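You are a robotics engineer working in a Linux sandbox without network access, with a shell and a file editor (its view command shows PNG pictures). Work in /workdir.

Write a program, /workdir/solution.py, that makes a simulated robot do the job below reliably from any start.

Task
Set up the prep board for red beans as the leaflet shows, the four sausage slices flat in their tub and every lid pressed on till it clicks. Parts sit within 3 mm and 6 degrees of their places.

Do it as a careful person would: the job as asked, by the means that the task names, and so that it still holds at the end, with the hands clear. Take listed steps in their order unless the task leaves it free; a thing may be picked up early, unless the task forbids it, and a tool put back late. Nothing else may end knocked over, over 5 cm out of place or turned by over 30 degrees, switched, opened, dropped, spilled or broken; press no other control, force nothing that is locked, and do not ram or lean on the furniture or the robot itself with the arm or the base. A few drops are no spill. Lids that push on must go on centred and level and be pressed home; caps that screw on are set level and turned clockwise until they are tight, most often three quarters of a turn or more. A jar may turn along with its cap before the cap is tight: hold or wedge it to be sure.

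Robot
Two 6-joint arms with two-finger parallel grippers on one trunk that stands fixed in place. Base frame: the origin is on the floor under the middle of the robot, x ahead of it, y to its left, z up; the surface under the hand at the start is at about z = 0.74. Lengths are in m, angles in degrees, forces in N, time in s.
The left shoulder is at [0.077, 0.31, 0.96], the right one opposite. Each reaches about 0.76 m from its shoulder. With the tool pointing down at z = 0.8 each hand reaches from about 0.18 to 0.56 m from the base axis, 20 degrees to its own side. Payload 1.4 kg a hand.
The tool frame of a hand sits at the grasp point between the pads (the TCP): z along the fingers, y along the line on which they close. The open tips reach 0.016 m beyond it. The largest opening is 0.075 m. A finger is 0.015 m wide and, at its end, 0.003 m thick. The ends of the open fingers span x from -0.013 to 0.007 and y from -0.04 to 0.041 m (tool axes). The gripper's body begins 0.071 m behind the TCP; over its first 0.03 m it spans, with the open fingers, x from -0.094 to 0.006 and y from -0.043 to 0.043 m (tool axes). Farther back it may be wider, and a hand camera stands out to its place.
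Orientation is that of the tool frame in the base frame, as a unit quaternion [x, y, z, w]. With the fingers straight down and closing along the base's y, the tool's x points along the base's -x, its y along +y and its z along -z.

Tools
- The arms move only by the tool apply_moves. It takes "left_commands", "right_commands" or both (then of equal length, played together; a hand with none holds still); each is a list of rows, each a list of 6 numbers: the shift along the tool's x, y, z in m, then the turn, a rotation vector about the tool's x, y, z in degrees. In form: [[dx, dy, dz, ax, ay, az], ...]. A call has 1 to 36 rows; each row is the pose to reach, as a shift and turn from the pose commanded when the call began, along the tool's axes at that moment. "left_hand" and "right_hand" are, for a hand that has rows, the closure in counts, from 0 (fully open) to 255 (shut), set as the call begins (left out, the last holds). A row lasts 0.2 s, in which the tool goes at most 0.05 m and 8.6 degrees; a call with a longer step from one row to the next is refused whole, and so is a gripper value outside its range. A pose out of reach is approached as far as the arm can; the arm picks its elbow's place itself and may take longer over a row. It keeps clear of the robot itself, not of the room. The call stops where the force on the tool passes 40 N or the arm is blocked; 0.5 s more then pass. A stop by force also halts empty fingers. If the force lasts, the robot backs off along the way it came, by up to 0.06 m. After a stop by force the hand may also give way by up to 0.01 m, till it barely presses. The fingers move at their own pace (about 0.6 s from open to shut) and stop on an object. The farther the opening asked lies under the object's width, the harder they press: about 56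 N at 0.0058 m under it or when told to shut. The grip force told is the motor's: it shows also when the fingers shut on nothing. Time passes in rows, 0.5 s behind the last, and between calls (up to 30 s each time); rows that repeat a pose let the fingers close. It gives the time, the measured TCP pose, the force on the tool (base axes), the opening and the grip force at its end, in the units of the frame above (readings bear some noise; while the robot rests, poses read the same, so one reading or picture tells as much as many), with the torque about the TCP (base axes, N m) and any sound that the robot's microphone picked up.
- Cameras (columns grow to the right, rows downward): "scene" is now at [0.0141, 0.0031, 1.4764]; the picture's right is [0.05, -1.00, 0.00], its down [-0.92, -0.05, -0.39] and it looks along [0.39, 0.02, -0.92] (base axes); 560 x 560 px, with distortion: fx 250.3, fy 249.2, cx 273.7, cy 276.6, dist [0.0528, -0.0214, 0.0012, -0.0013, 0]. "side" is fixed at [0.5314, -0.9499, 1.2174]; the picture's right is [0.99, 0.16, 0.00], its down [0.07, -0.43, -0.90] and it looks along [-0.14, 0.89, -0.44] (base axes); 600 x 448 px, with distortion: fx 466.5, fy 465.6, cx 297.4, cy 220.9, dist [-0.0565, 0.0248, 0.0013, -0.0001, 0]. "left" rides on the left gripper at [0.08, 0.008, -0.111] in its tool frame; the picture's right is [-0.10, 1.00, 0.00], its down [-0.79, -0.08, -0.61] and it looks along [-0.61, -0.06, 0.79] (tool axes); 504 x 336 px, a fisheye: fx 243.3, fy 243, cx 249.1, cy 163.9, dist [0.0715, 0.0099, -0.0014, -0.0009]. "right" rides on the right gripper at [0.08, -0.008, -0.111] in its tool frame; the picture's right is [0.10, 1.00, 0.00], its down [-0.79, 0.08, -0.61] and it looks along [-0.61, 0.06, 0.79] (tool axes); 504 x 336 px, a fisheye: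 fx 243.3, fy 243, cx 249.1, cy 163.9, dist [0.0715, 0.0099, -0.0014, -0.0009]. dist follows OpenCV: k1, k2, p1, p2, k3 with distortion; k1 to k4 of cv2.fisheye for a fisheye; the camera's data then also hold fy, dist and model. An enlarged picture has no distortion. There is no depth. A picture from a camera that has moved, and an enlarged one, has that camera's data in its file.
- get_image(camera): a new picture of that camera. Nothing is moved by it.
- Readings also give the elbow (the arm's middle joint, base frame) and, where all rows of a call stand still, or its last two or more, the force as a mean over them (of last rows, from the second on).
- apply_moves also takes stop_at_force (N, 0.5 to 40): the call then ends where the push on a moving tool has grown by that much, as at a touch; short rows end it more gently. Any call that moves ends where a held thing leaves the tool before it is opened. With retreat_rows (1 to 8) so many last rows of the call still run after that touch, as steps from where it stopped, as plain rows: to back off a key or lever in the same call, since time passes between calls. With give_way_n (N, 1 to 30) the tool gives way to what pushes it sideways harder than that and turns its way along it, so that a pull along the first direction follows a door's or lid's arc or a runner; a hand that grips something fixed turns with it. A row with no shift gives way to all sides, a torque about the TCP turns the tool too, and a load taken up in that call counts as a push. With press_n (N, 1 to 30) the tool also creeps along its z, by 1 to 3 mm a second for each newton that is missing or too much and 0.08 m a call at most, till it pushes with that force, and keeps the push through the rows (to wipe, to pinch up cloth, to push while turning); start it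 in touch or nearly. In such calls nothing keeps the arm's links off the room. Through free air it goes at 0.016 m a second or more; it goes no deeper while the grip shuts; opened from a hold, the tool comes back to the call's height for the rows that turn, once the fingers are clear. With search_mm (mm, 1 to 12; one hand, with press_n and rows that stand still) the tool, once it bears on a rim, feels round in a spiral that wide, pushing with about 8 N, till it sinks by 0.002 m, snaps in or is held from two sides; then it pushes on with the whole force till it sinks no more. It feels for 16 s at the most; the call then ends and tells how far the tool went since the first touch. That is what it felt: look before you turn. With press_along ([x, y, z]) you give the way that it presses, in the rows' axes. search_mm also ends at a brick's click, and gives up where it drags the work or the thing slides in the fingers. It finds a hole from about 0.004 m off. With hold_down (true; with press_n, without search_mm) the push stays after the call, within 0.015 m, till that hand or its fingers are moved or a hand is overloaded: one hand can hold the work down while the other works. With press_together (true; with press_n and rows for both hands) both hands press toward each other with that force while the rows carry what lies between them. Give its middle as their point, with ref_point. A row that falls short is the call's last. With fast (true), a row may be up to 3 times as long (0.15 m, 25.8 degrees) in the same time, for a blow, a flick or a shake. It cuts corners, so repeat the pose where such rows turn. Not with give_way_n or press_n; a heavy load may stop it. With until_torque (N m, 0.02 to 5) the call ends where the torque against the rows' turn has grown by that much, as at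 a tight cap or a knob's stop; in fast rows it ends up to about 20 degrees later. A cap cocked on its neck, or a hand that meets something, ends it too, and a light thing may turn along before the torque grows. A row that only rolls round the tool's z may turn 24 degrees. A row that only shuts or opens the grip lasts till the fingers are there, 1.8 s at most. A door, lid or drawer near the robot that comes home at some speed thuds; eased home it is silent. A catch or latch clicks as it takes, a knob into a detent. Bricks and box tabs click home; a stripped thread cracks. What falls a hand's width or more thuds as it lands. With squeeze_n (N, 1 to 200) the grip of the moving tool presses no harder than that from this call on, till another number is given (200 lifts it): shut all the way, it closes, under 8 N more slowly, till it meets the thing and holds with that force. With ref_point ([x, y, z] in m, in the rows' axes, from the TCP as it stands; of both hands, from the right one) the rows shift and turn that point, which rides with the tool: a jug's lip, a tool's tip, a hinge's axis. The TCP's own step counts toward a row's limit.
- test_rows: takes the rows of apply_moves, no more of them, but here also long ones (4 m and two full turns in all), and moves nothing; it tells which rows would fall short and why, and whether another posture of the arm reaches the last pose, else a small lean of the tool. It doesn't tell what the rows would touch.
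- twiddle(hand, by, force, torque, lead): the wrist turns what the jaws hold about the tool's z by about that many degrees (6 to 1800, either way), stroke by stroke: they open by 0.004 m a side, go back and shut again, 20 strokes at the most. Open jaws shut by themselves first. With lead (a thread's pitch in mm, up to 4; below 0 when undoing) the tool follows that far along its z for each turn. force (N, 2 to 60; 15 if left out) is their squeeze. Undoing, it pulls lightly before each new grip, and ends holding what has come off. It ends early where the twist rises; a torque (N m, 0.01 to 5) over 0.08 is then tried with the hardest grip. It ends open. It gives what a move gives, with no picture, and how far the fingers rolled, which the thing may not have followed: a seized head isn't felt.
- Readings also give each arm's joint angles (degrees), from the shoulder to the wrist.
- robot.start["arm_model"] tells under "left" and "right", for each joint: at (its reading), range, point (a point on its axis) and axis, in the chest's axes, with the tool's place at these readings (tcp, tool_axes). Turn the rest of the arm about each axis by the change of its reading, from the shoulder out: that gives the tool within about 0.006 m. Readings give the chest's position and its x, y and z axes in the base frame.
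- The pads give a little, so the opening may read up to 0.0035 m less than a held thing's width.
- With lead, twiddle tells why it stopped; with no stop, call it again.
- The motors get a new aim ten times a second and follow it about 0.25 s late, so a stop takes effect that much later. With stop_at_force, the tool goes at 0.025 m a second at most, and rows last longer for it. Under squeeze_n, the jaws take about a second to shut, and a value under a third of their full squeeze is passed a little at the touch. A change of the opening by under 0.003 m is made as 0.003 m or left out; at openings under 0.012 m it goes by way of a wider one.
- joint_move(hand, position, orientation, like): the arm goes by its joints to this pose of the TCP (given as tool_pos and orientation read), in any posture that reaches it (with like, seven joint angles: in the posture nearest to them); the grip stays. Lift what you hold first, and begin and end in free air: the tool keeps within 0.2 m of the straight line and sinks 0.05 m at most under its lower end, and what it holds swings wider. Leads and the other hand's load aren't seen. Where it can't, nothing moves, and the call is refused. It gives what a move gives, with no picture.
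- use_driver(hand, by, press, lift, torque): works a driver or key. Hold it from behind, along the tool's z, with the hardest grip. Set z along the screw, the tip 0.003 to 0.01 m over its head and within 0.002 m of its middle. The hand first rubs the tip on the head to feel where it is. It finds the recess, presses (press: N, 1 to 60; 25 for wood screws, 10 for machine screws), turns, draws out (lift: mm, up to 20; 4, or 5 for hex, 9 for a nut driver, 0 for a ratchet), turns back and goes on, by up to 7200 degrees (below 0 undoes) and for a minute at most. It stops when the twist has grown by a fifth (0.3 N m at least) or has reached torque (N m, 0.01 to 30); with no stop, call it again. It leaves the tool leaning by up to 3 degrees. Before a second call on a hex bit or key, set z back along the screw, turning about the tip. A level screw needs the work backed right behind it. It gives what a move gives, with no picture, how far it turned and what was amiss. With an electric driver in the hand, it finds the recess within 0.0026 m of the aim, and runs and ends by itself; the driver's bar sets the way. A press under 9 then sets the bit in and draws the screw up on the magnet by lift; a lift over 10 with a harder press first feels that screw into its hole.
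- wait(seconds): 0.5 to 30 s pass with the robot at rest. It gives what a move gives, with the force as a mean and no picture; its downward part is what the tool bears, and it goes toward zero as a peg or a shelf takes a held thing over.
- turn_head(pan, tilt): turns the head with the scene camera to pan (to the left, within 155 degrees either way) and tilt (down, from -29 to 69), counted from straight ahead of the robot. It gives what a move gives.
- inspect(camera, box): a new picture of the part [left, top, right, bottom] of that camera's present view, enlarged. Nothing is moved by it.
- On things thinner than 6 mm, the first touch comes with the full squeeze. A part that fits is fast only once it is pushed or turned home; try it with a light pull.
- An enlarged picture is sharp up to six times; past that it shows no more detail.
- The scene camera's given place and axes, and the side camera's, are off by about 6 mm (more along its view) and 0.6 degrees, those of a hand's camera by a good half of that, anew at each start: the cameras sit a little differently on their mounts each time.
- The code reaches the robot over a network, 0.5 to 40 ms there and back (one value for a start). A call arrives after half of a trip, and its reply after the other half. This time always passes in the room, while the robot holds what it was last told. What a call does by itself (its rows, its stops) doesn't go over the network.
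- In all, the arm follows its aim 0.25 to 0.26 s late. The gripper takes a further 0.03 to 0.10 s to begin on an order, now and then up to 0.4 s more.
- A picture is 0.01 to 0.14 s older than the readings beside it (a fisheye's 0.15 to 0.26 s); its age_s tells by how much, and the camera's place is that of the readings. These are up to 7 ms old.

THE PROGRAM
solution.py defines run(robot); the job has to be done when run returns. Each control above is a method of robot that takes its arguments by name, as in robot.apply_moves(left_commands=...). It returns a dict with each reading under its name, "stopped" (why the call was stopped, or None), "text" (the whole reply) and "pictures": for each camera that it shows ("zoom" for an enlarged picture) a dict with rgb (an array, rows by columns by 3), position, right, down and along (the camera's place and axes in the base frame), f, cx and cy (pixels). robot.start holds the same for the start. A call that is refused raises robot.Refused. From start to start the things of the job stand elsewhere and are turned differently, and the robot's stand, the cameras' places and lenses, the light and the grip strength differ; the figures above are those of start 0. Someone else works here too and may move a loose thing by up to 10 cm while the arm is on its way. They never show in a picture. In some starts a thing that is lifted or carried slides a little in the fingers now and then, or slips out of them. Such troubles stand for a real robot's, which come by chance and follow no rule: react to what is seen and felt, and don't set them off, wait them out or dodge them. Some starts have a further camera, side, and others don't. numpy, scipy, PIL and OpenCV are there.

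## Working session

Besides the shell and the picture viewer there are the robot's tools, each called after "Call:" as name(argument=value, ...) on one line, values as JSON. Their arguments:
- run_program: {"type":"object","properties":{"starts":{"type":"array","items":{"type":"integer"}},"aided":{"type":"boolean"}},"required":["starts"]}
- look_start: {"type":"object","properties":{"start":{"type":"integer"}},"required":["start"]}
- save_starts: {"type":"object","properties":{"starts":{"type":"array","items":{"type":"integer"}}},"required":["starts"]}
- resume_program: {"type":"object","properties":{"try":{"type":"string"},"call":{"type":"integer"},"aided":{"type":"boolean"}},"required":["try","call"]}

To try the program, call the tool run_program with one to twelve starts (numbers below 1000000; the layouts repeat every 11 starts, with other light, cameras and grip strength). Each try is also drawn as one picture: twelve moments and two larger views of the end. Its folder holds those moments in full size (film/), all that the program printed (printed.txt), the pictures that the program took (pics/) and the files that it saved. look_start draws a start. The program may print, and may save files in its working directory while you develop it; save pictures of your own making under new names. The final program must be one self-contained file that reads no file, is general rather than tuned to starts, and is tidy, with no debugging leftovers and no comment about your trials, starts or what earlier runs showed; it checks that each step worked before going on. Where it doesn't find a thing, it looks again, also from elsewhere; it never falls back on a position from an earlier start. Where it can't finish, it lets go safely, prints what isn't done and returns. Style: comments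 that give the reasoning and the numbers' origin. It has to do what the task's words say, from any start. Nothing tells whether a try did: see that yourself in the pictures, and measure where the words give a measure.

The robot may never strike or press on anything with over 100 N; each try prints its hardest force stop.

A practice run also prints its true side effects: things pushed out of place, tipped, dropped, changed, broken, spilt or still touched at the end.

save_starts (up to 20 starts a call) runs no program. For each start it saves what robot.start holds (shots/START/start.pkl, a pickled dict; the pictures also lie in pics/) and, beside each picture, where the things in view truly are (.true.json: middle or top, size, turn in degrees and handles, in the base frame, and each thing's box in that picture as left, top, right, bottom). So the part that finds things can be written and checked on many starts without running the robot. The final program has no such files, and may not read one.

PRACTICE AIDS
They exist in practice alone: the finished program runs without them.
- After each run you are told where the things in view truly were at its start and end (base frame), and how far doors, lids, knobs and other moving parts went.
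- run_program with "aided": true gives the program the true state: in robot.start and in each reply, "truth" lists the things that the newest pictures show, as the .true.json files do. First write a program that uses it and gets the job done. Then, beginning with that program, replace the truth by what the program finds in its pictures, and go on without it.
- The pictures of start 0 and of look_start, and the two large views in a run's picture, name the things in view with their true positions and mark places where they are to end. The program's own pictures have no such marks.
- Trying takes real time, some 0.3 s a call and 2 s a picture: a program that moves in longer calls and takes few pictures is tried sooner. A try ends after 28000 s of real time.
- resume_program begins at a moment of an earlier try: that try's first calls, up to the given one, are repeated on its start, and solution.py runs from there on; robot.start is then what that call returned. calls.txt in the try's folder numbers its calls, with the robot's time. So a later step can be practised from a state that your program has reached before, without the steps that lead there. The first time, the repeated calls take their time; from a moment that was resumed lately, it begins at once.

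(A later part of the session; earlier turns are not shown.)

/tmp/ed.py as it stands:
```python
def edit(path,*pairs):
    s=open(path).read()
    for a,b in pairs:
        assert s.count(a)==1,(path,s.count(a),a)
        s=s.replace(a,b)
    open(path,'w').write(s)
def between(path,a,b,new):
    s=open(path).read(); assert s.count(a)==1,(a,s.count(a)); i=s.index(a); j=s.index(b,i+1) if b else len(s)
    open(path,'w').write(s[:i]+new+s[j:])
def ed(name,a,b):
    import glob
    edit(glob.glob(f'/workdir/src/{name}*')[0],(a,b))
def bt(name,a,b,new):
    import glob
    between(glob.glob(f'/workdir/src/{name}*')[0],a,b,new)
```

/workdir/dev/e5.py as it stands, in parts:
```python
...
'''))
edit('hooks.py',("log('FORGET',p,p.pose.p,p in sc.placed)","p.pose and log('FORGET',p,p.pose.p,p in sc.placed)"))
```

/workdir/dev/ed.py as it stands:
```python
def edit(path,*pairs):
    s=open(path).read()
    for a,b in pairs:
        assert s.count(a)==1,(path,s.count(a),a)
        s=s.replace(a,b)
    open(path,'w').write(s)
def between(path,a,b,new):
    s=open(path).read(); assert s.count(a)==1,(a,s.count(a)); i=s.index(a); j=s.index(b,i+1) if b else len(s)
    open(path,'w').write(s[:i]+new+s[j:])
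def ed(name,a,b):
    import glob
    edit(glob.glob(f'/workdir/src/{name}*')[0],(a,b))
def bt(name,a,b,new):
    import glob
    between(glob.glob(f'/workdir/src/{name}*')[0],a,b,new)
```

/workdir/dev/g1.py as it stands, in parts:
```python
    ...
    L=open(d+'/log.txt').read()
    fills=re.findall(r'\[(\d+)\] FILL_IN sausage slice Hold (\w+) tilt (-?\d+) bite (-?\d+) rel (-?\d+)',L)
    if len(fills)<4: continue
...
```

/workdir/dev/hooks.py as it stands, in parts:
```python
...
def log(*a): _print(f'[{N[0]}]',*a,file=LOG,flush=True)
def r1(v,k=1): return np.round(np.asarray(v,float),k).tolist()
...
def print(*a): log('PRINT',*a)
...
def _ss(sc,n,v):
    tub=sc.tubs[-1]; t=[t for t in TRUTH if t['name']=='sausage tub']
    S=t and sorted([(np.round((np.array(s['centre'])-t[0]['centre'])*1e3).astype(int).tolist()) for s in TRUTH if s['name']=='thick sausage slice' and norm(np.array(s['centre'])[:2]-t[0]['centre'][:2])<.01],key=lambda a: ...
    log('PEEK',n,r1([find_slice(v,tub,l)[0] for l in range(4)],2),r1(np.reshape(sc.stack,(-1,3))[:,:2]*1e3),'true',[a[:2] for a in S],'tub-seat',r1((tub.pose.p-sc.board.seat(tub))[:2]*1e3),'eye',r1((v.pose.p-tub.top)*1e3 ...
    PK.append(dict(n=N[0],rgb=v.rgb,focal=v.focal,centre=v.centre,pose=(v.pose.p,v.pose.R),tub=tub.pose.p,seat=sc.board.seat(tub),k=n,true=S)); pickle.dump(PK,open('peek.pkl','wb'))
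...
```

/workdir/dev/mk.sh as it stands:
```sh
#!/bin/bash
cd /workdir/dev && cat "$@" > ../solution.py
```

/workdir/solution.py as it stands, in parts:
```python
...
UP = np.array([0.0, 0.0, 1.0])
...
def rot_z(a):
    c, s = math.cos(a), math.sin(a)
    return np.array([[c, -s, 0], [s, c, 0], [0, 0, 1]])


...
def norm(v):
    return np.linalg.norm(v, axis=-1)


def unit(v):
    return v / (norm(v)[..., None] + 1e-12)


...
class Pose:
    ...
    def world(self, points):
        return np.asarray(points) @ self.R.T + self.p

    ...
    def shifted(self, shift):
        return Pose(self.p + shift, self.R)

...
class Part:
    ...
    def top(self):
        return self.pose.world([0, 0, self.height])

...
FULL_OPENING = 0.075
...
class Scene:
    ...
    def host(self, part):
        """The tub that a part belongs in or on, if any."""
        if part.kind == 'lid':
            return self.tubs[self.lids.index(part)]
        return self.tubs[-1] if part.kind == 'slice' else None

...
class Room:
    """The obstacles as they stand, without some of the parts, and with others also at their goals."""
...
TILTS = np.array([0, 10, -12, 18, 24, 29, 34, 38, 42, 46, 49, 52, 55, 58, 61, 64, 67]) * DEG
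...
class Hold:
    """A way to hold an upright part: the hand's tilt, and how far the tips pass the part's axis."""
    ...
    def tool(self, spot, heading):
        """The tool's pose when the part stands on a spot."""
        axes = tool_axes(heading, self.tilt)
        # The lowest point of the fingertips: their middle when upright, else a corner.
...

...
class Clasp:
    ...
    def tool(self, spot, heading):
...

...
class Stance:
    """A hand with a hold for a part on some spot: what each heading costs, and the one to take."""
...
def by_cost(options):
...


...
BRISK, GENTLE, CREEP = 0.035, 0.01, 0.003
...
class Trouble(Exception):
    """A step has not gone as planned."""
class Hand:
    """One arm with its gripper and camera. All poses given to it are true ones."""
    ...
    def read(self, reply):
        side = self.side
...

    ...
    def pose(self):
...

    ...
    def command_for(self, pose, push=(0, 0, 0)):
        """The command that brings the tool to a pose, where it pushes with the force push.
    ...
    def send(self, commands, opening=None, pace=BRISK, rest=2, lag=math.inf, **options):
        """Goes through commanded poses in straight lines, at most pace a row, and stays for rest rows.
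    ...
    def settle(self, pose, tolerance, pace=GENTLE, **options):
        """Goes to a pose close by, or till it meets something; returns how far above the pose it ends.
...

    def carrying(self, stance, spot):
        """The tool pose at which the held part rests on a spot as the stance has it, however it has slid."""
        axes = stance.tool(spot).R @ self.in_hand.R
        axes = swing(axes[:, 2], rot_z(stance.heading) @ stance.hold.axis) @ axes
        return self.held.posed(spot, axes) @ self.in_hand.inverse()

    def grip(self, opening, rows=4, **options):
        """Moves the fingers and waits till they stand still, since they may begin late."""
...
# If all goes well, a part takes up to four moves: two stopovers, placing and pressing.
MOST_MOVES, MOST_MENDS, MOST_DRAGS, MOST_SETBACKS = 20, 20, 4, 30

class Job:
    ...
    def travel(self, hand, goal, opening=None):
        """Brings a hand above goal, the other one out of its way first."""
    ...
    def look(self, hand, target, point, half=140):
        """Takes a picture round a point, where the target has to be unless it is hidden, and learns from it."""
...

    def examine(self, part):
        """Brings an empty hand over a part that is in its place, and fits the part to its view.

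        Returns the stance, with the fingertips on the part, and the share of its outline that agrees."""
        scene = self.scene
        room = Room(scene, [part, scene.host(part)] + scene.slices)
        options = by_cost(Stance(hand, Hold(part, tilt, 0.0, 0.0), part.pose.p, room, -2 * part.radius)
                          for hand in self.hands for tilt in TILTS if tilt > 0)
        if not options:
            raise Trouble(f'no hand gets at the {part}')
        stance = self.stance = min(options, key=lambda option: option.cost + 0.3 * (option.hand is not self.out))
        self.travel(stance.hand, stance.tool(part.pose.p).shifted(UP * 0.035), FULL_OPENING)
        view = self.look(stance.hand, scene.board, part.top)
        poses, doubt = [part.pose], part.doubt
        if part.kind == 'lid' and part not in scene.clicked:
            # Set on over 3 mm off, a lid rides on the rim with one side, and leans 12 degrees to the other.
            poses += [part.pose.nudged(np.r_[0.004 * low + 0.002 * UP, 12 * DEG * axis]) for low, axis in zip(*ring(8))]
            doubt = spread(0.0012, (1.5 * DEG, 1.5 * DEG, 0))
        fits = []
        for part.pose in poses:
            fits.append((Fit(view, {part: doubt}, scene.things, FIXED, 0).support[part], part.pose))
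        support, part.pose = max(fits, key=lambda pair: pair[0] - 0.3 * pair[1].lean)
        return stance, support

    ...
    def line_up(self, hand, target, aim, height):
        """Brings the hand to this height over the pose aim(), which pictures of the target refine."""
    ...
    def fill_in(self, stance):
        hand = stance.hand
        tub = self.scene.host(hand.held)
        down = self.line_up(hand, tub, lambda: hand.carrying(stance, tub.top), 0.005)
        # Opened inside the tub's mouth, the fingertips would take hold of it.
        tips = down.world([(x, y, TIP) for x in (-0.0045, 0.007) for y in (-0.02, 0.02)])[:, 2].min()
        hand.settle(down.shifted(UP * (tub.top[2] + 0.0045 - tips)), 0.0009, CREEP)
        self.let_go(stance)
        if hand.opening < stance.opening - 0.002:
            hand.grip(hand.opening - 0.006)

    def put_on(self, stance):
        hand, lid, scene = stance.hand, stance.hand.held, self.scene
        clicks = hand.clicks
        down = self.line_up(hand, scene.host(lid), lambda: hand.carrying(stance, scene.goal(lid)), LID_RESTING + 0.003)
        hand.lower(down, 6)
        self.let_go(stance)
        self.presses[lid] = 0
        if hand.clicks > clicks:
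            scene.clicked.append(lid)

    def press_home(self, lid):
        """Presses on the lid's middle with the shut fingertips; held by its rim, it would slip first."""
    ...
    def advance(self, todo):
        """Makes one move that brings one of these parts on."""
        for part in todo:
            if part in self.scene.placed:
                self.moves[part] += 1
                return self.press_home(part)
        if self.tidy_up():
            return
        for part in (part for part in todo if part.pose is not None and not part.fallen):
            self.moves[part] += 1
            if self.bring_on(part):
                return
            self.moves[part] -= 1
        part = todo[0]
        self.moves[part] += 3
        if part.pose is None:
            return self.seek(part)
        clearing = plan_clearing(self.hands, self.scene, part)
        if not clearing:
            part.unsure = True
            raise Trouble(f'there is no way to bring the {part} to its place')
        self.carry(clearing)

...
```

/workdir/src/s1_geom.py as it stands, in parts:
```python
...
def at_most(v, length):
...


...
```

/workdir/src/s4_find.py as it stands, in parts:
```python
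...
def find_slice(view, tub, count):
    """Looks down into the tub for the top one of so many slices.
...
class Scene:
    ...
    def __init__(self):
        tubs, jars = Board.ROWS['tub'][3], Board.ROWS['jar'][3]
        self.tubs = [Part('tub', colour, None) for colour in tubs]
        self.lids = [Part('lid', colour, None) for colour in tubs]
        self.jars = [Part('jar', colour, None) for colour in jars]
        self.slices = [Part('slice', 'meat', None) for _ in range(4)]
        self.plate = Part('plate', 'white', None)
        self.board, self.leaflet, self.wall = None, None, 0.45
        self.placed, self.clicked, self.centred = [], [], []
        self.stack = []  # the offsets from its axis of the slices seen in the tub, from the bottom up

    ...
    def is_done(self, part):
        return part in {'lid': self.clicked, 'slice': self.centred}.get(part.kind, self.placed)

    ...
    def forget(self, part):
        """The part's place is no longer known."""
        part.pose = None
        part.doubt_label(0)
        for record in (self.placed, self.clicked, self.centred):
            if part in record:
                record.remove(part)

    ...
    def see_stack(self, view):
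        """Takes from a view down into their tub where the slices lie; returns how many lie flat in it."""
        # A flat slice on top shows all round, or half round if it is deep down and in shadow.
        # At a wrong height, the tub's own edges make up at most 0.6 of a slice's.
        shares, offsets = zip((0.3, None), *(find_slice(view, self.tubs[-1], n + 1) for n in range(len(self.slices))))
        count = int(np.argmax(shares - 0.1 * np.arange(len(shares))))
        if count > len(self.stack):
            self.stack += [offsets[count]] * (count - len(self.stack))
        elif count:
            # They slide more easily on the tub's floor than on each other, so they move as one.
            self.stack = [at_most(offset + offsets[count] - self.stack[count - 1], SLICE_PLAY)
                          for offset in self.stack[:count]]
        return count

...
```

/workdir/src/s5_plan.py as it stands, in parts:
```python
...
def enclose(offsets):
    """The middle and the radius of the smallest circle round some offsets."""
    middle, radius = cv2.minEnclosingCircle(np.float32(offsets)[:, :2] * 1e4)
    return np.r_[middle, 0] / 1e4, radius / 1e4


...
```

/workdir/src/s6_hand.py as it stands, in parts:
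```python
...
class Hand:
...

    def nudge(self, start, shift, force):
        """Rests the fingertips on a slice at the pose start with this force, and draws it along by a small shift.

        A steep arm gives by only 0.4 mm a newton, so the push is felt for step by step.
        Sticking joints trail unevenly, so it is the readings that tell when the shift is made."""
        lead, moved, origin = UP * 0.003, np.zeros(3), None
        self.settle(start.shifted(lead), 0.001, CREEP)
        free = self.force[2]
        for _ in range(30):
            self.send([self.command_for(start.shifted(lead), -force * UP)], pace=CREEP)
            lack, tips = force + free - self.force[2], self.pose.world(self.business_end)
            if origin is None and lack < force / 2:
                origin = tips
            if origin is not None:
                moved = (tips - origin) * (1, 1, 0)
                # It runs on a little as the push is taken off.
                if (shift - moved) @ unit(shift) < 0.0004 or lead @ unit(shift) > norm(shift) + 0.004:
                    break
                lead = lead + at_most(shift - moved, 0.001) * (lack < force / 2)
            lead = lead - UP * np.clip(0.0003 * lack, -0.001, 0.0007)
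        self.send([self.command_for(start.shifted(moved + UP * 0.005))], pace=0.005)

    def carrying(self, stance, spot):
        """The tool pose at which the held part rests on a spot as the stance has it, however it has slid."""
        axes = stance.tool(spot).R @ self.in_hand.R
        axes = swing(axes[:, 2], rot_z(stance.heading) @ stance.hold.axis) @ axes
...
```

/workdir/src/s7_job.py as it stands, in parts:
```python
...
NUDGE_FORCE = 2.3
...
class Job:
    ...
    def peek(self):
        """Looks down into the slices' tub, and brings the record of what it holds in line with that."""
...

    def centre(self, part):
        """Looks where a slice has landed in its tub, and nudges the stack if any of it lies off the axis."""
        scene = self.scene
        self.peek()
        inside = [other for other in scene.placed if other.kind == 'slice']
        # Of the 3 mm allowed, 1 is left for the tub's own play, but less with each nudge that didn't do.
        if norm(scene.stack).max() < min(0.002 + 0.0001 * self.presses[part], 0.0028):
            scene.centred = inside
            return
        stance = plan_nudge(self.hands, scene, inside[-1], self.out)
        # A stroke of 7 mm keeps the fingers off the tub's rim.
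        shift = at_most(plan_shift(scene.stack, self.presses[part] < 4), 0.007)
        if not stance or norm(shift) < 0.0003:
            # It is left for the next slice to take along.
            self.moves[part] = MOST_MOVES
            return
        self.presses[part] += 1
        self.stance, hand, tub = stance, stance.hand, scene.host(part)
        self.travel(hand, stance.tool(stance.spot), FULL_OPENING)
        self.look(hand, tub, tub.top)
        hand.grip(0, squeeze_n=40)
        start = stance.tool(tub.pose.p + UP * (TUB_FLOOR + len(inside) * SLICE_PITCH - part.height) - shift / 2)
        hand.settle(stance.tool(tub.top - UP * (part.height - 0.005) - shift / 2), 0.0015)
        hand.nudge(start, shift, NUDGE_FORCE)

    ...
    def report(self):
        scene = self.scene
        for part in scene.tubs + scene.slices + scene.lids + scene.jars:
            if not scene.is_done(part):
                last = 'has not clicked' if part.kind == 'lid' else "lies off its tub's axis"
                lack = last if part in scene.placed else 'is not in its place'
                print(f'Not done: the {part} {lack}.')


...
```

```bash
cd /workdir/dev; cat > e10.py <<'E'
from ed import *
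ed('s4',"At a wrong height, the tub's own edges make up at most 0.6 of a slice's.","At a wrong height, other edges make up less than 0.7 of it.")
ed('s4',"self.placed, self.clicked, self.centred = [], [], []","self.placed, self.clicked, self.checked = [], [], []")
ed('s4',"'slice': self.centred}","'slice': self.checked}")
ed('s4',"(self.placed, self.clicked, self.centred):","(self.placed, self.clicked, self.checked):")
ed('s5','''    middle, radius = cv2.minEnclosingCircle(np.float32(offsets)[:, :2] * 1e4)''','''    middle, radius = cv2.minEnclosingCircle(np.float32(offsets or [(0, 0)])[:, :2] * 1e4)''')
bt('s6','    def nudge(','    def carrying(','''    def nudge(self, start, shift, force):
        """Rests the fingertips on a slice at the pose start with this force, and draws it along by a small shift.

        A steep arm gives by only 0.4 mm a newton, so the push is felt for step by step.
        Sticking joints trail unevenly, so it is the readings that tell when the shift is made."""
        lead, felt, origin = UP * 0.003, 0.0, None
        self.settle(start.shifted(UP * 0.012), 0.0015)
        self.settle(start.shifted(lead), 0.001, CREEP)
        free = self.force[2]
        for _ in range(30):
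            self.send([self.command_for(start.shifted(lead), -np.clip(felt + 0.8, 0, force) * UP)], pace=CREEP)
            felt, tips = self.force[2] - free, self.pose.world(self.business_end)
            if felt > force / 2:
                origin = tips if origin is None else origin
                left = shift - (tips - origin) * (1, 1, 0)
                if left @ unit(shift) < 0.0004 or lead @ unit(shift) > norm(shift) + 0.004:
                    break
                lead = lead + at_most(left, 0.001)
            lead[2] = max(-0.004, lead[2] - np.clip(0.0003 * (force - felt), -0.001, 0.0007))
        # The push is taken off where the hand has got to, or it would spring aside.
        here = self.pose
        for rise in (0.001, 0.006):
            self.send([self.command_for(here.shifted(UP * rise))], pace=CREEP)

''')
bt('s7','    def examine(','        view = self.look(stance.hand, scene.board, part.top)','''    def reach_for(self, part):
        """Brings an empty hand over a part that is in its place; returns a stance with the fingertips on it."""
        scene = self.scene
        room = Room(scene, [part, scene.host(part)] + scene.slices)
        options = by_cost(Stance(hand, Hold(part, tilt, 0.0, 0.0), part.pose.p, room, -2 * part.radius)
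                          for hand in self.hands for tilt in TILTS if tilt > 0)
        if not options:
            raise Trouble(f'no hand gets at the {part}')
        stance = self.stance = min(options, key=lambda option: option.cost + 0.3 * (option.hand is not self.out))
        self.travel(stance.hand, stance.tool(part.pose.p).shifted(UP * 0.035), FULL_OPENING)
        return stance

    def examine(self, part):
        """Fits a part that is in its place to the view of a hand over it.

        Returns the hand's stance and the share of the part's outline that agrees."""
        scene, stance = self.scene, self.reach_for(part)
''')
ed('s7','''        hand = stance.hand
        tub = self.scene.host(hand.held)
        down = self.line_up(hand, tub, lambda: hand.carrying(stance, tub.top), 0.005)
''','''        hand = stance.hand
        tub = self.scene.host(hand.held)
        # The stack can be shifted only as a whole, so where it has landed off the axis, the next slice follows it.
        middle, _ = enclose(self.scene.stack)
        offset = at_most(middle - at_most(middle, 0.0015), 0.003)
        down = self.line_up(hand, tub, lambda: hand.carrying(stance, tub.top + offset), 0.005)
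''')
bt('s7','    def centre(','    def put_on(','''    def check_slice(self, part):
        """Looks how a slice has landed in its tub. After the last one, the stack is centred."""
        scene = self.scene
        self.peek()
        inside = [other for other in scene.placed if other.kind == 'slice']
        if len(inside) < len(scene.slices) or self.centre_stack(inside[-1]):
            scene.checked = inside
        else:
            self.moves[part] = MOST_MOVES

    def centre_stack(self, top):
        """Nudges the stack by its top slice till all of it lies on the tub's axis; returns whether it does."""
        scene, tub = self.scene, self.scene.host(top)
        slack = 0.001  # what the tub's play and the give of the arm take away from a nudge
        for tries in range(MOST_NUDGES):
            middle, radius = enclose(scene.stack)
            # Of the 3 mm allowed, 0.8 are left for the tub's own play, but less with each nudge that didn't do.
            if norm(scene.stack).max() < max(0.0022 + 0.0001 * tries, radius + 0.0003):
                break
            stance, ahead = self.reach_for(top), -unit(middle)
            self.look(stance.hand, tub, tub.top)
            stance.hand.grip(0, squeeze_n=40)
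            # Pressed behind its middle, the stack slides rather than tips.
            foot = np.r_[(tub.top + middle - 0.004 * ahead)[:2], top.pose.p[2]]
            stance.hand.nudge(stance.tool(foot), slack * ahead - middle, NUDGE_FORCE)
            self.peek()
            slack = np.clip(slack - 0.6 * enclose(scene.stack)[0] @ ahead, 0, 0.004)
        return norm(scene.stack).max() < 0.003

''')
ed('s7','''                self.moves[part] += 1
                return self.press_home(part) if part.kind == 'lid' else self.centre(part)
''','''                self.moves[part] += 1 if part.kind == 'lid' else 4
                return self.press_home(part) if part.kind == 'lid' else self.check_slice(part)
''')
ed('s7','''"lies off its tub's axis"''','''"has not been seen on its tub's axis"''')
ed('s7','MOST_MOVES, MOST_MENDS, MOST_DRAGS, MOST_SETBACKS = 20, 20, 4, 30','MOST_MOVES, MOST_MENDS, MOST_DRAGS, MOST_NUDGES, MOST_SETBACKS = 20, 20, 4, 8, 30')
edit('hooks.py',("r1([find_slice(v,tub,l)[0] for l in range(4)],2)","r1([find_slice(v,tub,l+1)[0] for l in range(4)],2)"))
E
python3 e10.py; cat > x17.py <<'E'
# only the red tub and the slices, one of them dropped 4.2 mm off; then the stack is pushed off and centred again; ends by raising
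LIMIT[:]=[480,1150]
_RN=np.random.default_rng(); _K=[_RN.integers(3)]
_fi=Job.fill_in; _carrying=Hand.carrying
def fill_in(self,stance):
    if len(self.scene.stack)==_K[0]:
        off=rot_z(_RN.uniform(0,6.28))@(.0042,0,0); log('OFF',r1(off*1e3)); tub=self.scene.tubs[-1]
        Hand.carrying=lambda h,st,spot:_carrying(h,st,tub.top+off)
    try: _fi(self,stance)
    finally: Hand.carrying=_carrying
Job.fill_in=fill_in
_cs=Job.centre_stack
def centre_stack(self,top):
    ok=_cs(self,top); log('CENTRED',ok)
    for _ in range(3):
        tub=self.scene.tubs[-1]; st=self.reach_for(top); self.look(st.hand,tub,tub.top); st.hand.grip(0,squeeze_n=40)
        d=rot_z(_RN.uniform(0,6.28))[:,0]; log('SPOIL')
        st.hand.nudge(st.tool(np.r_[(tub.top-.004*d)[:2],top.pose.p[2]]),d*.0035,NUDGE_FORCE); self.peek()
        ok=_cs(self,top); log('CENTRED',ok)
    return ok
Job.centre_stack=centre_stack
_run=run
def run(robot):
    Job.tidy_up=lambda j,f=Job.tidy_up:(j.mends.update({l:MOST_MENDS for l in j.scene.lids+j.scene.jars+j.scene.tubs[:3]}),f(j))[1]
    def pending(j,f=Job.pending):
        for p in j.scene.tubs[:3]+j.scene.lids+j.scene.jars: j.moves[p]=MOST_MOVES
        return f(j)
    Job.pending=pending; Job.report=lambda j:None
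    _run(robot)
    raise SystemExit('experiment over')
E
python3 tidy.py; ./mk.sh ../src/s*.py hooks.py x17.py; python3 -c "import ast;ast.parse(open('/workdir/solution.py').read())"; python3 - <<'E'
from lib import *
print(enclose([]), enclose([np.array([.004,0,0])]), enclose([np.array([.004,0,0]),np.array([.001,.001,0])]))
E
nproc
```

```text
unused import numpy
unused def run
unused arg edges eye
unused arg crossing grow
['    """The prep board. Its pose is that of the middle of its top face; x runs', 'def run(robot):']
(array([0., 0., 0.]), 9.999999747378752e-09) (array([0.004, 0.   , 0.   ]), 9.999999747378752e-09) (array([0.0025, 0.0005, 0.    ]), 0.0015811488151550293)
2
```

Call:
run_program(starts=[66,67,69,70,72,74], aided=true)

```text
start 66: the program crashed; ended at 847 s after 481 calls; force stops 0; side effects: none; picture: runs/052_start66/film.png
truly, at the start (base frame, m): prep board middle [0.515, 0.129, 0.751], turned -91.0 degrees; celery tub middle [0.547, 0.467, 0.77], turned -88.0 degrees; pepper tub middle [0.704, 0.358, 0.77], turned -99.0 degrees; onion tub middle [0.661, 0.087, 0.77], turned 171.0 degrees; sausage tub middle [0.665, 0.484, 0.77], turned 124.0 degrees; cajun seasoning jar middle [0.539, 0.341, 0.768], turned 148.0 degrees; black pepper jar middle [0.362, 0.289, 0.768], turned -154.0 degrees; bouillon jar middle [0.407, 0.439, 0.768], turned 152.0 degrees; thyme jar middle [0.666, 0.206, 0.768], turned 4.0 degrees; thick sausage slice middle [0.356, -0.288, 0.746], turned 159.0 degrees; thick sausage slice middle [0.357, 0.043, 0.746], turned 145.0 degrees; thick sausage slice middle [0.657, -0.032, 0.746], turned -80.0 degrees; thick sausage slice middle [0.357, -0.212, 0.746], turned -132.0 degrees;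 tub lid middle [0.604, -0.127, 0.747], turned -92.0 degrees; tub lid middle [0.632, -0.434, 0.747], turned 105.0 degrees; tub lid middle [0.452, -0.359, 0.747], turned -108.0 degrees
truly, at the end (base frame, m): prep board middle [0.515, 0.129, 0.751], turned -91.0 degrees; celery tub middle [0.547, 0.467, 0.77], turned -88.0 degrees; pepper tub middle [0.704, 0.358, 0.77], turned -99.0 degrees; onion tub middle [0.661, 0.087, 0.77], turned 171.0 degrees; sausage tub middle [0.553, 0.007, 0.778], turned 68.0 degrees; cajun seasoning jar middle [0.539, 0.341, 0.768], turned 148.0 degrees; black pepper jar middle [0.362, 0.289, 0.768], turned -154.0 degrees; bouillon jar middle [0.407, 0.439, 0.768], turned 152.0 degrees; thyme jar middle [0.666, 0.206, 0.768], turned 4.0 degrees; thick sausage slice middle [0.556, 0.012, 0.796], turned -110.0 degrees; thick sausage slice middle [0.549, 0.004, 0.783], turned 135.0 degrees; thick sausage slice middle [0.55, 0.003, 0.771], turned -79.0 degrees; thick sausage slice middle [0.552, 0.007, 0.758], turned -103.0 degrees; tub lid middle [0.604, -0.127, 0.747], turned -92.0 degrees; tub lid middle [0.632, -0.434, 0.747], turned 105.0 degrees; tub lid middle [0.452, -0.359, 0.747], turned -108.0 degrees
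limit

start 67: the program crashed; ended at 834 s after 481 calls; force stops 0; side effects: none; picture: runs/052_start67/film.png
truly, at the start (base frame, m): prep board middle [0.567, 0.129, 0.751], turned -90.0 degrees; celery tub middle [0.423, 0.383, 0.77], turned 139.0 degrees; pepper tub middle [0.387, 0.503, 0.77], turned 14.0 degrees; onion tub middle [0.686, 0.367, 0.77], turned -16.0 degrees; sausage tub middle [0.373, 0.243, 0.77], turned 48.0 degrees; cajun seasoning jar middle [0.47, 0.537, 0.768], turned 66.0 degrees; black pepper jar middle [0.503, 0.392, 0.768], turned 152.0 degrees; bouillon jar middle [0.5, 0.46, 0.768], turned -15.0 degrees; thyme jar middle [0.688, 0.041, 0.768], turned -123.0 degrees; thick sausage slice middle [0.337, 0.139, 0.746], turned 9.0 degrees; thick sausage slice middle [0.694, 0.161, 0.746], turned 26.0 degrees; thick sausage slice middle [0.356, -0.111, 0.746], turned 60.0 degrees; thick sausage slice middle [0.429, -0.405, 0.746], turned 142.0 degrees; tub lid middle [0.675, -0.1, 0.747], turned 106.0 degrees; tub lid middle [0.685, -0.248, 0.747], turned -145.0 degrees; tub lid middle [0.791, -0.362, 0.747], turned 68.0 degrees
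truly, at the end (base frame, m): prep board middle [0.567, 0.129, 0.751], turned -90.0 degrees; celery tub middle [0.423, 0.383, 0.77], turned 139.0 degrees; pepper tub middle [0.387, 0.503, 0.77], turned 14.0 degrees; onion tub middle [0.686, 0.367, 0.77], turned -16.0 degrees; sausage tub middle [0.608, 0.01, 0.778], turned 59.0 degrees; cajun seasoning jar middle [0.47, 0.537, 0.768], turned 66.0 degrees; black pepper jar middle [0.503, 0.392, 0.768], turned 152.0 degrees; bouillon jar middle [0.5, 0.46, 0.768], turned -15.0 degrees; thyme jar middle [0.688, 0.041, 0.768], turned -123.0 degrees; thick sausage slice middle [0.607, 0.01, 0.758], turned 49.0 degrees; thick sausage slice middle [0.604, 0.012, 0.771], turned 4.0 degrees; thick sausage slice middle [0.611, 0.009, 0.796], turned 76.0 degrees; thick sausage slice middle [0.604, 0.012, 0.783], turned -177.0 degrees; tub lid middle [0.675, -0.1, 0.747], turned 106.0 degrees; tub lid middle [0.685, -0.248, 0.747], turned -145.0 degrees; tub lid middle [0.791, -0.362, 0.747], turned 68.0 degrees
limit

start 69: the program crashed; ended at 877 s after 481 calls; force stops 0; side effects: pb slice is still touched; picture: runs/052_start69/film.png
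truly, at the start (base frame, m): prep board middle [0.449, -0.002, 0.751], turned 6.0 degrees; celery tub middle [0.694, 0.233, 0.77], turned 101.0 degrees; pepper tub middle [0.363, 0.323, 0.77], turned 133.0 degrees; onion tub middle [0.664, 0.383, 0.77], turned 155.0 degrees; sausage tub middle [0.462, 0.158, 0.77], turned -29.0 degrees; cajun seasoning jar middle [0.511, 0.308, 0.768], turned 41.0 degrees; black pepper jar middle [0.692, 0.145, 0.768], turned -93.0 degrees; bouillon jar middle [0.459, 0.495, 0.768], turned -171.0 degrees; thyme jar middle [0.364, 0.194, 0.768], turned 41.0 degrees; thick sausage slice middle [0.553, -0.261, 0.75], turned -85.0 degrees; thick sausage slice middle [0.585, -0.352, 0.746], turned -8.0 degrees; thick sausage slice middle [0.39, -0.283, 0.746], turned -80.0 degrees; thick sausage slice middle [0.673, -0.024, 0.746], turned -40.0 degrees; tub lid middle [0.674, -0.238, 0.747], turned 115.0 degrees; tub lid middle [0.751, -0.393, 0.747], turned 78.0 degrees; tub lid middle [0.444, -0.392, 0.747], turned 35.0 degrees
truly, at the end (base frame, m): prep board middle [0.449, -0.002, 0.751], turned 6.0 degrees; celery tub middle [0.694, 0.233, 0.77], turned 101.0 degrees; pepper tub middle [0.363, 0.323, 0.77], turned 133.0 degrees; onion tub middle [0.664, 0.383, 0.77], turned 155.0 degrees; sausage tub middle [0.564, 0.052, 0.778], turned -29.0 degrees; cajun seasoning jar middle [0.511, 0.308, 0.768], turned 41.0 degrees; black pepper jar middle [0.692, 0.145, 0.768], turned -93.0 degrees; bouillon jar middle [0.459, 0.495, 0.768], turned -171.0 degrees; thyme jar middle [0.364, 0.194, 0.768], turned 41.0 degrees; thick sausage slice middle [0.566, 0.051, 0.795], turned -44.0 degrees; thick sausage slice middle [0.558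, 0.053, 0.77], turned 42.0 degrees; thick sausage slice middle [0.562, 0.051, 0.758], turned -79.0 degrees; thick sausage slice middle [0.558, 0.053, 0.783], turned -29.0 degrees; tub lid middle [0.674, -0.238, 0.747], turned 115.0 degrees; tub lid middle [0.751, -0.393, 0.747], turned 78.0 degrees; tub lid middle [0.444, -0.392, 0.747], turned 35.0 degrees
limit

start 70: the program crashed; ended at 821 s after 481 calls; force stops 0; side effects: none; picture: runs/052_start70/film.png
truly, at the start (base frame, m): prep board middle [0.457, -0.002, 0.751], turned -6.0 degrees; celery tub middle [0.506, 0.371, 0.77], turned -66.0 degrees; pepper tub middle [0.375, 0.213, 0.77], turned 59.0 degrees; onion tub middle [0.615, 0.158, 0.77], turned -8.0 degrees; sausage tub middle [0.724, 0.371, 0.77], turned -94.0 degrees; cajun seasoning jar middle [0.527, 0.173, 0.768], turned -42.0 degrees; black pepper jar middle [0.512, 0.477, 0.768], turned 97.0 degrees; bouillon jar middle [0.292, 0.267, 0.768], turned -121.0 degrees; thyme jar middle [0.642, 0.364, 0.768], turned -57.0 degrees; thick sausage slice middle [0.464, -0.4, 0.746], turned 6.0 degrees; thick sausage slice middle [0.647, -0.153, 0.746], turned -140.0 degrees; thick sausage slice middle [0.384, -0.144, 0.746], turned 126.0 degrees; thick sausage slice middle [0.536, -0.244, 0.75], turned 87.0 degrees; tub lid middle [0.282, -0.265, 0.747], turned -134.0 degrees; tub lid middle [0.676, -0.396, 0.747], turned -102.0 degrees; tub lid middle [0.734, -0.506, 0.747], turned 86.0 degrees
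truly, at the end (base frame, m): prep board middle [0.457, -0.002, 0.751], turned -6.0 degrees; celery tub middle [0.506, 0.371, 0.77], turned -66.0 degrees; pepper tub middle [0.375, 0.213, 0.77], turned 59.0 degrees; onion tub middle [0.615, 0.158, 0.77], turned -8.0 degrees; sausage tub middle [0.58, 0.028, 0.778], turned -103.0 degrees; cajun seasoning jar middle [0.527, 0.173, 0.768], turned -42.0 degrees; black pepper jar middle [0.512, 0.477, 0.768], turned 97.0 degrees; bouillon jar middle [0.292, 0.267, 0.768], turned -121.0 degrees; thyme jar middle [0.642, 0.364, 0.768], turned -57.0 degrees; thick sausage slice middle [0.574, 0.027, 0.783], turned 55.0 degrees; thick sausage slice middle [0.575, 0.028, 0.771], turned -139.0 degrees; thick sausage slice middle [0.577, 0.028, 0.758], turned 177.0 degrees; thick sausage slice middle [0.584, 0.03, 0.796], turned 121.0 degrees; tub lid middle [0.282, -0.265, 0.747], turned -134.0 degrees; tub lid middle [0.676, -0.396, 0.747], turned -102.0 degrees; tub lid middle [0.734, -0.506, 0.747], turned 86.0 degrees
limit

start 72: the program crashed; ended at 863 s after 481 calls; force stops 0; side effects: none; picture: runs/052_start72/film.png
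truly, at the start (base frame, m): prep board middle [0.516, -0.118, 0.751], turned -89.0 degrees; celery tub middle [0.595, 0.295, 0.77], turned -165.0 degrees; pepper tub middle [0.412, 0.343, 0.77], turned -20.0 degrees; onion tub middle [0.505, 0.123, 0.77], turned -128.0 degrees; sausage tub middle [0.367, 0.144, 0.77], turned 83.0 degrees; cajun seasoning jar middle [0.682, 0.12, 0.768], turned 19.0 degrees; black pepper jar middle [0.727, 0.255, 0.768], turned 12.0 degrees; bouillon jar middle [0.64, -0.052, 0.768], turned 109.0 degrees; thyme jar middle [0.356, 0.034, 0.768], turned -19.0 degrees; thick sausage slice middle [0.364, -0.515, 0.746], turned 147.0 degrees; thick sausage slice middle [0.314, -0.176, 0.746], turned -150.0 degrees; thick sausage slice middle [0.601, -0.327, 0.746], turned -169.0 degrees; thick sausage slice middle [0.255, -0.303, 0.746], turned -113.0 degrees; tub lid middle [0.332, -0.254, 0.747], turned 10.0 degrees; tub lid middle [0.613, -0.468, 0.747], turned 44.0 degrees; tub lid middle [0.482, -0.523, 0.747], turned 89.0 degrees
truly, at the end (base frame, m): prep board middle [0.516, -0.118, 0.751], turned -89.0 degrees; celery tub middle [0.595, 0.295, 0.77], turned -165.0 degrees; pepper tub middle [0.412, 0.343, 0.77], turned -20.0 degrees; onion tub middle [0.505, 0.123, 0.77], turned -128.0 degrees; sausage tub middle [0.559, -0.237, 0.778], turned 32.0 degrees; cajun seasoning jar middle [0.682, 0.12, 0.768], turned 19.0 degrees; black pepper jar middle [0.727, 0.255, 0.768], turned 12.0 degrees; bouillon jar middle [0.64, -0.052, 0.768], turned 109.0 degrees; thyme jar middle [0.356, 0.034, 0.768], turned -19.0 degrees; thick sausage slice middle [0.555, -0.236, 0.758], turned 176.0 degrees; thick sausage slice middle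 [0.563, -0.237, 0.796], turned 150.0 degrees; thick sausage slice middle [0.554, -0.237, 0.771], turned -122.0 degrees; thick sausage slice middle [0.554, -0.237, 0.783], turned -60.0 degrees; tub lid middle [0.332, -0.254, 0.747], turned 10.0 degrees; tub lid middle [0.613, -0.468, 0.747], turned 44.0 degrees; tub lid middle [0.482, -0.523, 0.747], turned 89.0 degrees
limit

start 74: the program crashed; ended at 1024 s after 481 calls; force stops 0; side effects: none; picture: runs/052_start74/film.png
truly, at the start (base frame, m): prep board middle [0.448, 0.09, 0.751], turned 175.0 degrees; celery tub middle [0.784, 0.444, 0.77], turned -166.0 degrees; pepper tub middle [0.677, 0.241, 0.77], turned 61.0 degrees; onion tub middle [0.392, 0.373, 0.77], turned 46.0 degrees; sausage tub middle [0.458, 0.511, 0.77], turned -140.0 degrees; cajun seasoning jar middle [0.643, 0.602, 0.768], turned 180.0 degrees; black pepper jar middle [0.468, 0.242, 0.768], turned 80.0 degrees; bouillon jar middle [0.396, 0.593, 0.768], turned -67.0 degrees; thyme jar middle [0.667, 0.096, 0.768], turned -63.0 degrees; thick sausage slice middle [0.562, -0.411, 0.746], turned 172.0 degrees; thick sausage slice middle [0.536, -0.166, 0.75], turned 131.0 degrees; thick sausage slice middle [0.667, 0.026, 0.746], turned 44.0 degrees; thick sausage slice middle [0.417, -0.253, 0.746], turned 114.0 degrees; tub lid middle [0.707, -0.073, 0.747], turned 36.0 degrees; tub lid middle [0.687, -0.379, 0.747], turned -133.0 degrees; tub lid middle [0.531, -0.308, 0.747], turned 60.0 degrees
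truly, at the end (base frame, m): prep board middle [0.448, 0.09, 0.751], turned 175.0 degrees; celery tub middle [0.784, 0.444, 0.77], turned -166.0 degrees; pepper tub middle [0.677, 0.241, 0.77], turned 61.0 degrees; onion tub middle [0.392, 0.373, 0.77], turned 46.0 degrees; sausage tub middle [0.325, 0.059, 0.778], turned -140.0 degrees; cajun seasoning jar middle [0.643, 0.602, 0.768], turned 180.0 degrees; black pepper jar middle [0.468, 0.242, 0.768], turned 80.0 degrees; bouillon jar middle [0.396, 0.593, 0.768], turned -67.0 degrees; thyme jar middle [0.667, 0.096, 0.768], turned -63.0 degrees; thick sausage slice middle [0.324, 0.056, 0.758], turned -118.0 degrees; thick sausage slice middle [0.321, 0.06, 0.82], turned 161.0 degrees; thick sausage slice middle [0.324, 0.059, 0.783], turned 136.0 degrees; thick sausage slice middle [0.326, 0.054, 0.808], turned -131.0 degrees; tub lid middle [0.707, -0.073, 0.747], turned 36.0 degrees; tub lid middle [0.687, -0.379, 0.747], turned -133.0 degrees; tub lid middle [0.531, -0.308, 0.747], turned 60.0 degrees
limit
```

```bash
cd /workdir/runs; for r in 052_start66 052_start67 052_start72; do echo == $r; grep -E "PEEK|DROPPED|OFF|NUDGE |CENTRED|SPOIL|PRINT" $r/log.txt | sed -e 's/ eye.*//' -e 's/sausage slice Hold //' -e 's/ at \[ 0.*//' | cut -c1-200 | head -26; done
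```

```text
== 052_start66
[73] DROPPED at [-0.5, -0.0, 2.9]
[77] PEEK 1 [1.0, 0.49, 0.45, 0.44] [[0.3, 0.2]] true [[0, 0]] tub-seat [-0.4, 0.5]
[89] OFF [2.2, -3.6, 0.0]
[98] DROPPED at [2.9, -2.9, 3.0]
[103] PEEK 2 [0.35, 0.87, 0.54, 0.42] [[0.3, 0.2], [0.4, -3.0]] true [[-1, 0], [0, -3]] tub-seat [-0.2, 0.5]
[115] PRINT Trouble: the left hand stopped in row 10 (left hand): the held thing left the tool.
[147] DROPPED at [1.7, 1.5, 1.2]
[151] PEEK 3 [0.29, 0.39, 0.97, 0.53] [[0.3, 0.2], [0.4, -3.0], [0.6, -0.9]] true [[-1, 0], [0, -3], [0, -1]] tub-seat [-0.3, 0.4]
[174] DROPPED at [-0.0, 0.0, -2.3]
[178] PEEK 4 [0.28, 0.34, 0.4, 1.0] [[0.3, 0.2], [0.4, -3.0], [0.6, -0.9], [-1.8, -0.2]] true [[-1, 0], [0, -3], [0, -1], [-2, -1]] tub-seat [-0.2, 0.4]
[181] NUDGE [0.8, 2.4] right tilt 29 bite 0 rel -1 at [0.5547 0.0018 0.7898] r=0.580 cost 0.8
[202] PEEK 4 [0.28, 0.32, 0.4, 1.0] [[1.2, 1.4], [1.3, -1.8], [1.5, 0.3], [-0.9, 1.0]] true [[0, 0], [1, -2], [1, 0], [-1, 1]] tub-seat [-0.2, 0.5]
[202] CENTRED True
[205] SPOIL
[205] NUDGE [-3.1, -1.7] right tilt 29 bite 0 rel -1 at [0.5546 0.0016 0.7898] r=0.579 cost 0.8
[228] PEEK 4 [0.29, 0.34, 0.41, 1.0] [[0.1, 1.1], [0.1, -2.1], [0.4, 0.1], [-2.0, 0.7]] true [[0, 0], [0, -3], [-1, -2], [-1, 0]] tub-seat [-0.3, 0.4]
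[228] CENTRED True
[231] SPOIL
[231] NUDGE [3.4, -0.9] right tilt 29 bite 0 rel -1 at [0.5544 0.0012 0.7898] r=0.579 cost 0.8
[248] PEEK 4 [0.27, 0.3, 0.4, 1.0] [[3.1, 1.4], [3.2, -1.7], [3.4, 0.4], [1.0, 1.0]] true [[0, 0], [0, -4], [1, -2], [1, 1]] tub-seat [-0.2, 0.4]
[251] NUDGE [-3.3, 0.3] right tilt 29 bite 0 rel -1 at [0.5545 0.0009 0.7898] r=0.579 cost 0.8
[268] PEEK 4 [0.31, 0.35, 0.4, 1.0] [[1.7, 1.6], [1.7, -1.6], [1.9, 0.6], [-0.5, 1.2]] true [[-1, -1], [-1, -4], [-1, -2], [0, 1]] tub-seat [-0.4, 0.4]
[271] NUDGE [-2.4, 0.0] right tilt 29 bite 0 rel -1 at [0.5543 0.0007 0.7898] r=0.579 cost 0.8
[285] PEEK 4 [0.32, 0.35, 0.39, 1.0] [[1.4, 2.3], [1.4, -0.9], [1.7, 1.2], [-0.7, 1.9]] true [[-1, -1], [-2, -4], [-3, -2], [0, 1]] tub-seat [-0.4, 0.4]
[288] NUDGE [-1.8, -2.1] right tilt 29 bite 0 rel -1 at [0.5543 0.0005 0.7898] r=0.578 cost 0.8
[305] PEEK 4 [0.31, 0.36, 0.41, 1.0] [[2.0, 2.9], [2.0, -0.3], [2.3, 1.8], [-0.1, 2.5]] true [[-1, -1], [-2, -4], [-3, -3], [0, 2]] tub-seat [-0.4, 0.3]
== 052_start67
[71] DROPPED at [0.0, -0.6, -1.9]
[75] PEEK 1 [0.79, 0.44, 0.29, 0.14] [[0.4, -0.6]] true [[1, -1]] tub-seat [-0.4, 0.0]
[94] DROPPED at [-1.2, 0.6, -3.4]
[98] PEEK 2 [0.37, 0.86, 0.44, 0.24] [[0.4, -0.6], [-0.4, 0.7]] true [[1, -1], [0, 1]] tub-seat [-0.4, -0.0]
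[108] OFF [2.5, -3.4, 0.0]
[124] DROPPED at [3.7, -2.8, 0.9]
[128] PEEK 3 [0.36, 0.44, 1.0, 0.5] [[0.4, -0.6], [-0.4, 0.7], [2.7, -2.0]] true [[1, -1], [0, 1], [3, -2]] tub-seat [-0.5, 0.2]
[150] DROPPED at [-0.6, -0.0, -2.5]
[154] PEEK 4 [0.25, 0.3, 0.39, 1.0] [[0.4, -0.6], [-0.4, 0.7], [2.7, -2.0], [0.4, 0.4]] true [[1, -1], [0, 1], [3, -2], [1, 0]] tub-seat [-0.5, -0.1]
[157] NUDGE [-2.0, 1.2] left tilt 38 bite 0 rel -2 at [0.6056 0.0143 0.7898] r=0.616 cost 1.2
[179] PEEK 4 [0.25, 0.31, 0.39, 1.0] [[-0.4, -0.4], [-1.2, 0.9], [1.9, -1.8], [-0.4, 0.6]] true [[0, -1], [-1, 1], [2, -1], [0, 1]] tub-seat [-0.5, -0.1]
[182] NUDGE [-1.2, 1.4] left tilt 38 bite 0 rel -2 at [0.6061 0.0144 0.7898] r=0.616 cost 1.2
[201] PEEK 4 [0.25, 0.3, 0.39, 1.0] [[0.4, -0.5], [-0.4, 0.8], [2.7, -1.9], [0.4, 0.5]] true [[0, 0], [-1, 2], [2, 0], [1, 1]] tub-seat [-0.5, -0.0]
[204] NUDGE [-2.9, 1.5] left tilt 38 bite 0 rel -2 at [0.6061 0.0144 0.7898] r=0.616 cost 1.2
[224] PEEK 4 [0.26, 0.31, 0.39, 1.0] [[-0.1, -0.0], [-0.9, 1.2], [2.2, -1.5], [-0.1, 0.9]] true [[0, 0], [-2, 2], [0, 1], [0, 1]] tub-seat [-0.5, 0.0]
[227] NUDGE [-3.0, 0.5] left tilt 38 bite 0 rel -2 at [0.6061 0.0144 0.7898] r=0.616 cost 1.2
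[251] PEEK 4 [0.27, 0.31, 0.39, 1.0] [[-0.7, 0.4], [-1.5, 1.7], [1.5, -1.0], [-0.7, 1.4]] true [[-1, 0], [-3, 3], [-1, 2], [0, 2]] tub-seat [-0.6, 0.1]
[251] CENTRED True
[254] SPOIL
[254] NUDGE [-0.3, -3.5] left tilt 38 bite 0 rel -2 at [0.6065 0.0145 0.7898] r=0.617 cost 1.2
[273] PEEK 4 [0.3, 0.33, 0.39, 1.0] [[1.6, -1.4], [0.8, -0.2], [3.9, -2.9], [1.6, -0.4]] true [[0, 0], [-3, 2], [0, 0], [2, 0]] tub-seat [-0.6, 0.0]
[276] NUDGE [-3.2, 2.0] left tilt 38 bite 0 rel -2 at [0.6068 0.0146 0.7898] r=0.617 cost 1.2
[294] PEEK 4 [0.31, 0.37, 0.42, 1.0] [[0.5, -0.6], [-0.3, 0.7], [2.7, -2.0], [0.4, 0.4]] true [[-1, 0], [-4, 3], [-2, 2], [1, 0]] tub-seat [-0.5, 0.1]
[297] NUDGE [-2.8, 1.5] left tilt 38 bite 0 rel -2 at [0.6073 0.0147 0.7898] r=0.617 cost 1.2
[313] PEEK 4 [0.32, 0.4, 0.44, 1.0] [[1.6, -1.1], [0.8, 0.2], [3.9, -2.5], [1.6, -0.1]] true [[-1, 1], [-4, 3], [-2, 2], [2, 0]] tub-seat [-0.5, 0.1]
[316] NUDGE [-5.4, 2.7] left tilt 38 bite 0 rel -2 at [0.6073 0.0147 0.7898] r=0.617 cost 1.2
== 052_start72
[64] OFF [-4.0, -1.4, 0.0]
[75] DROPPED at [-3.1, -1.0, 0.9]
[79] PEEK 1 [0.87, 0.45, 0.36, 0.36] [[-3.9, -0.9]] true [[-4, -1]] tub-seat [-0.2, 0.0]
[98] DROPPED at [-3.0, -1.2, 1.6]
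[102] PEEK 2 [0.6, 0.91, 0.39, 0.44] [[-3.9, -0.9], [-3.9, -2.3]] true [[-4, -1], [-5, -3]] tub-seat [-0.4, -0.3]
[112] PRINT Trouble: the fingers did not close on the sausage slice.
[138] DROPPED at [-3.0, -1.4, -1.1]
[142] PEEK 3 [0.35, 0.42, 1.0, 0.47] [[-3.9, -0.9], [-3.9, -2.3], [-2.7, -2.9]] true [[-4, -1], [-5, -3], [-3, -3]] tub-seat [-0.5, -0.0]
[161] DROPPED at [-2.1, -1.4, -1.0]
[165] PEEK 4 [0.36, 0.41, 0.44, 1.0] [[-3.9, -0.9], [-3.9, -2.3], [-2.7, -2.9], [-1.5, -1.2]] true [[-4, -1], [-5, -3], [-3, -3], [-2, -1]] tub-seat [-0.4, -0.1]
[168] NUDGE [3.6, 2.1] right tilt 18 bite 0 rel 3
[192] PEEK 4 [0.41, 0.42, 0.45, 1.0] [[0.2, -0.4], [0.2, -1.8], [1.3, -2.4], [2.6, -0.7]] true [[-3, -1], [-2, -3], [1, -2], [3, -1]] tub-seat [-0.3, -0.1]
[195] NUDGE [-1.8, 1.5] right tilt 18 bite 0 rel 3
[212] PEEK 4 [0.38, 0.42, 0.5, 1.0] [[0.7, 0.5], [0.7, -0.9], [1.8, -1.4], [3.0, 0.2]] true [[-3, -1], [-3, -2], [0, -2], [3, 0]] tub-seat [-0.3, -0.2]
[215] NUDGE [-3.3, 0.3] right tilt 18 bite 0 rel 3
[236] PEEK 4 [0.37, 0.44, 0.52, 1.0] [[-0.6, -0.6], [-0.6, -2.0], [0.5, -2.6], [1.8, -1.0]] true [[-3, -1], [-4, -3], [-2, -2], [2, -1]] tub-seat [-0.5, 0.0]
[239] NUDGE [-1.2, 3.1] right tilt 18 bite 0 rel 3
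[258] PEEK 4 [0.36, 0.44, 0.54, 1.0] [[0.2, 0.3], [0.1, -1.1], [1.3, -1.7], [2.5, -0.0]] true [[-4, 0], [-5, -1], [-3, -1], [3, 0]] tub-seat [-0.5, -0.1]
[258] CENTRED True
[261] SPOIL
[261] NUDGE [-3.3, -1.2] right tilt 18 bite 0 rel 3
[281] PEEK 4 [0.39, 0.42, 0.55, 1.0] [[-0.4, -0.8], [-0.4, -2.3], [0.7, -2.8], [2.0, -1.2]] true [[-4, 0], [-5, -2], [-4, -2], [2, -1]] tub-seat [-0.6, 0.1]
[284] NUDGE [-1.1, 2.5] right tilt 18 bite 0 rel 3
[299] PEEK 4 [0.4, 0.44, 0.51, 1.0] [[0.5, -0.1], [0.5, -1.5], [1.6, -2.1], [2.9, -0.4]] true [[-4, 0], [-5, -1], [-5, 0], [3, 0]] tub-seat [-0.6, 0.2]
[302] NUDGE [-3.3, 1.6] right tilt 18 bite 0 rel 3
[327] PEEK 4 [0.41, 0.45, 0.53, 1.0] [[1.1, 1.2], [1.1, -0.2], [2.3, -0.8], [3.5, 0.8]] true [[-4, 1], [-5, 0], [-5, 1], [4, 1]] tub-seat [-0.5, 0.2]
```

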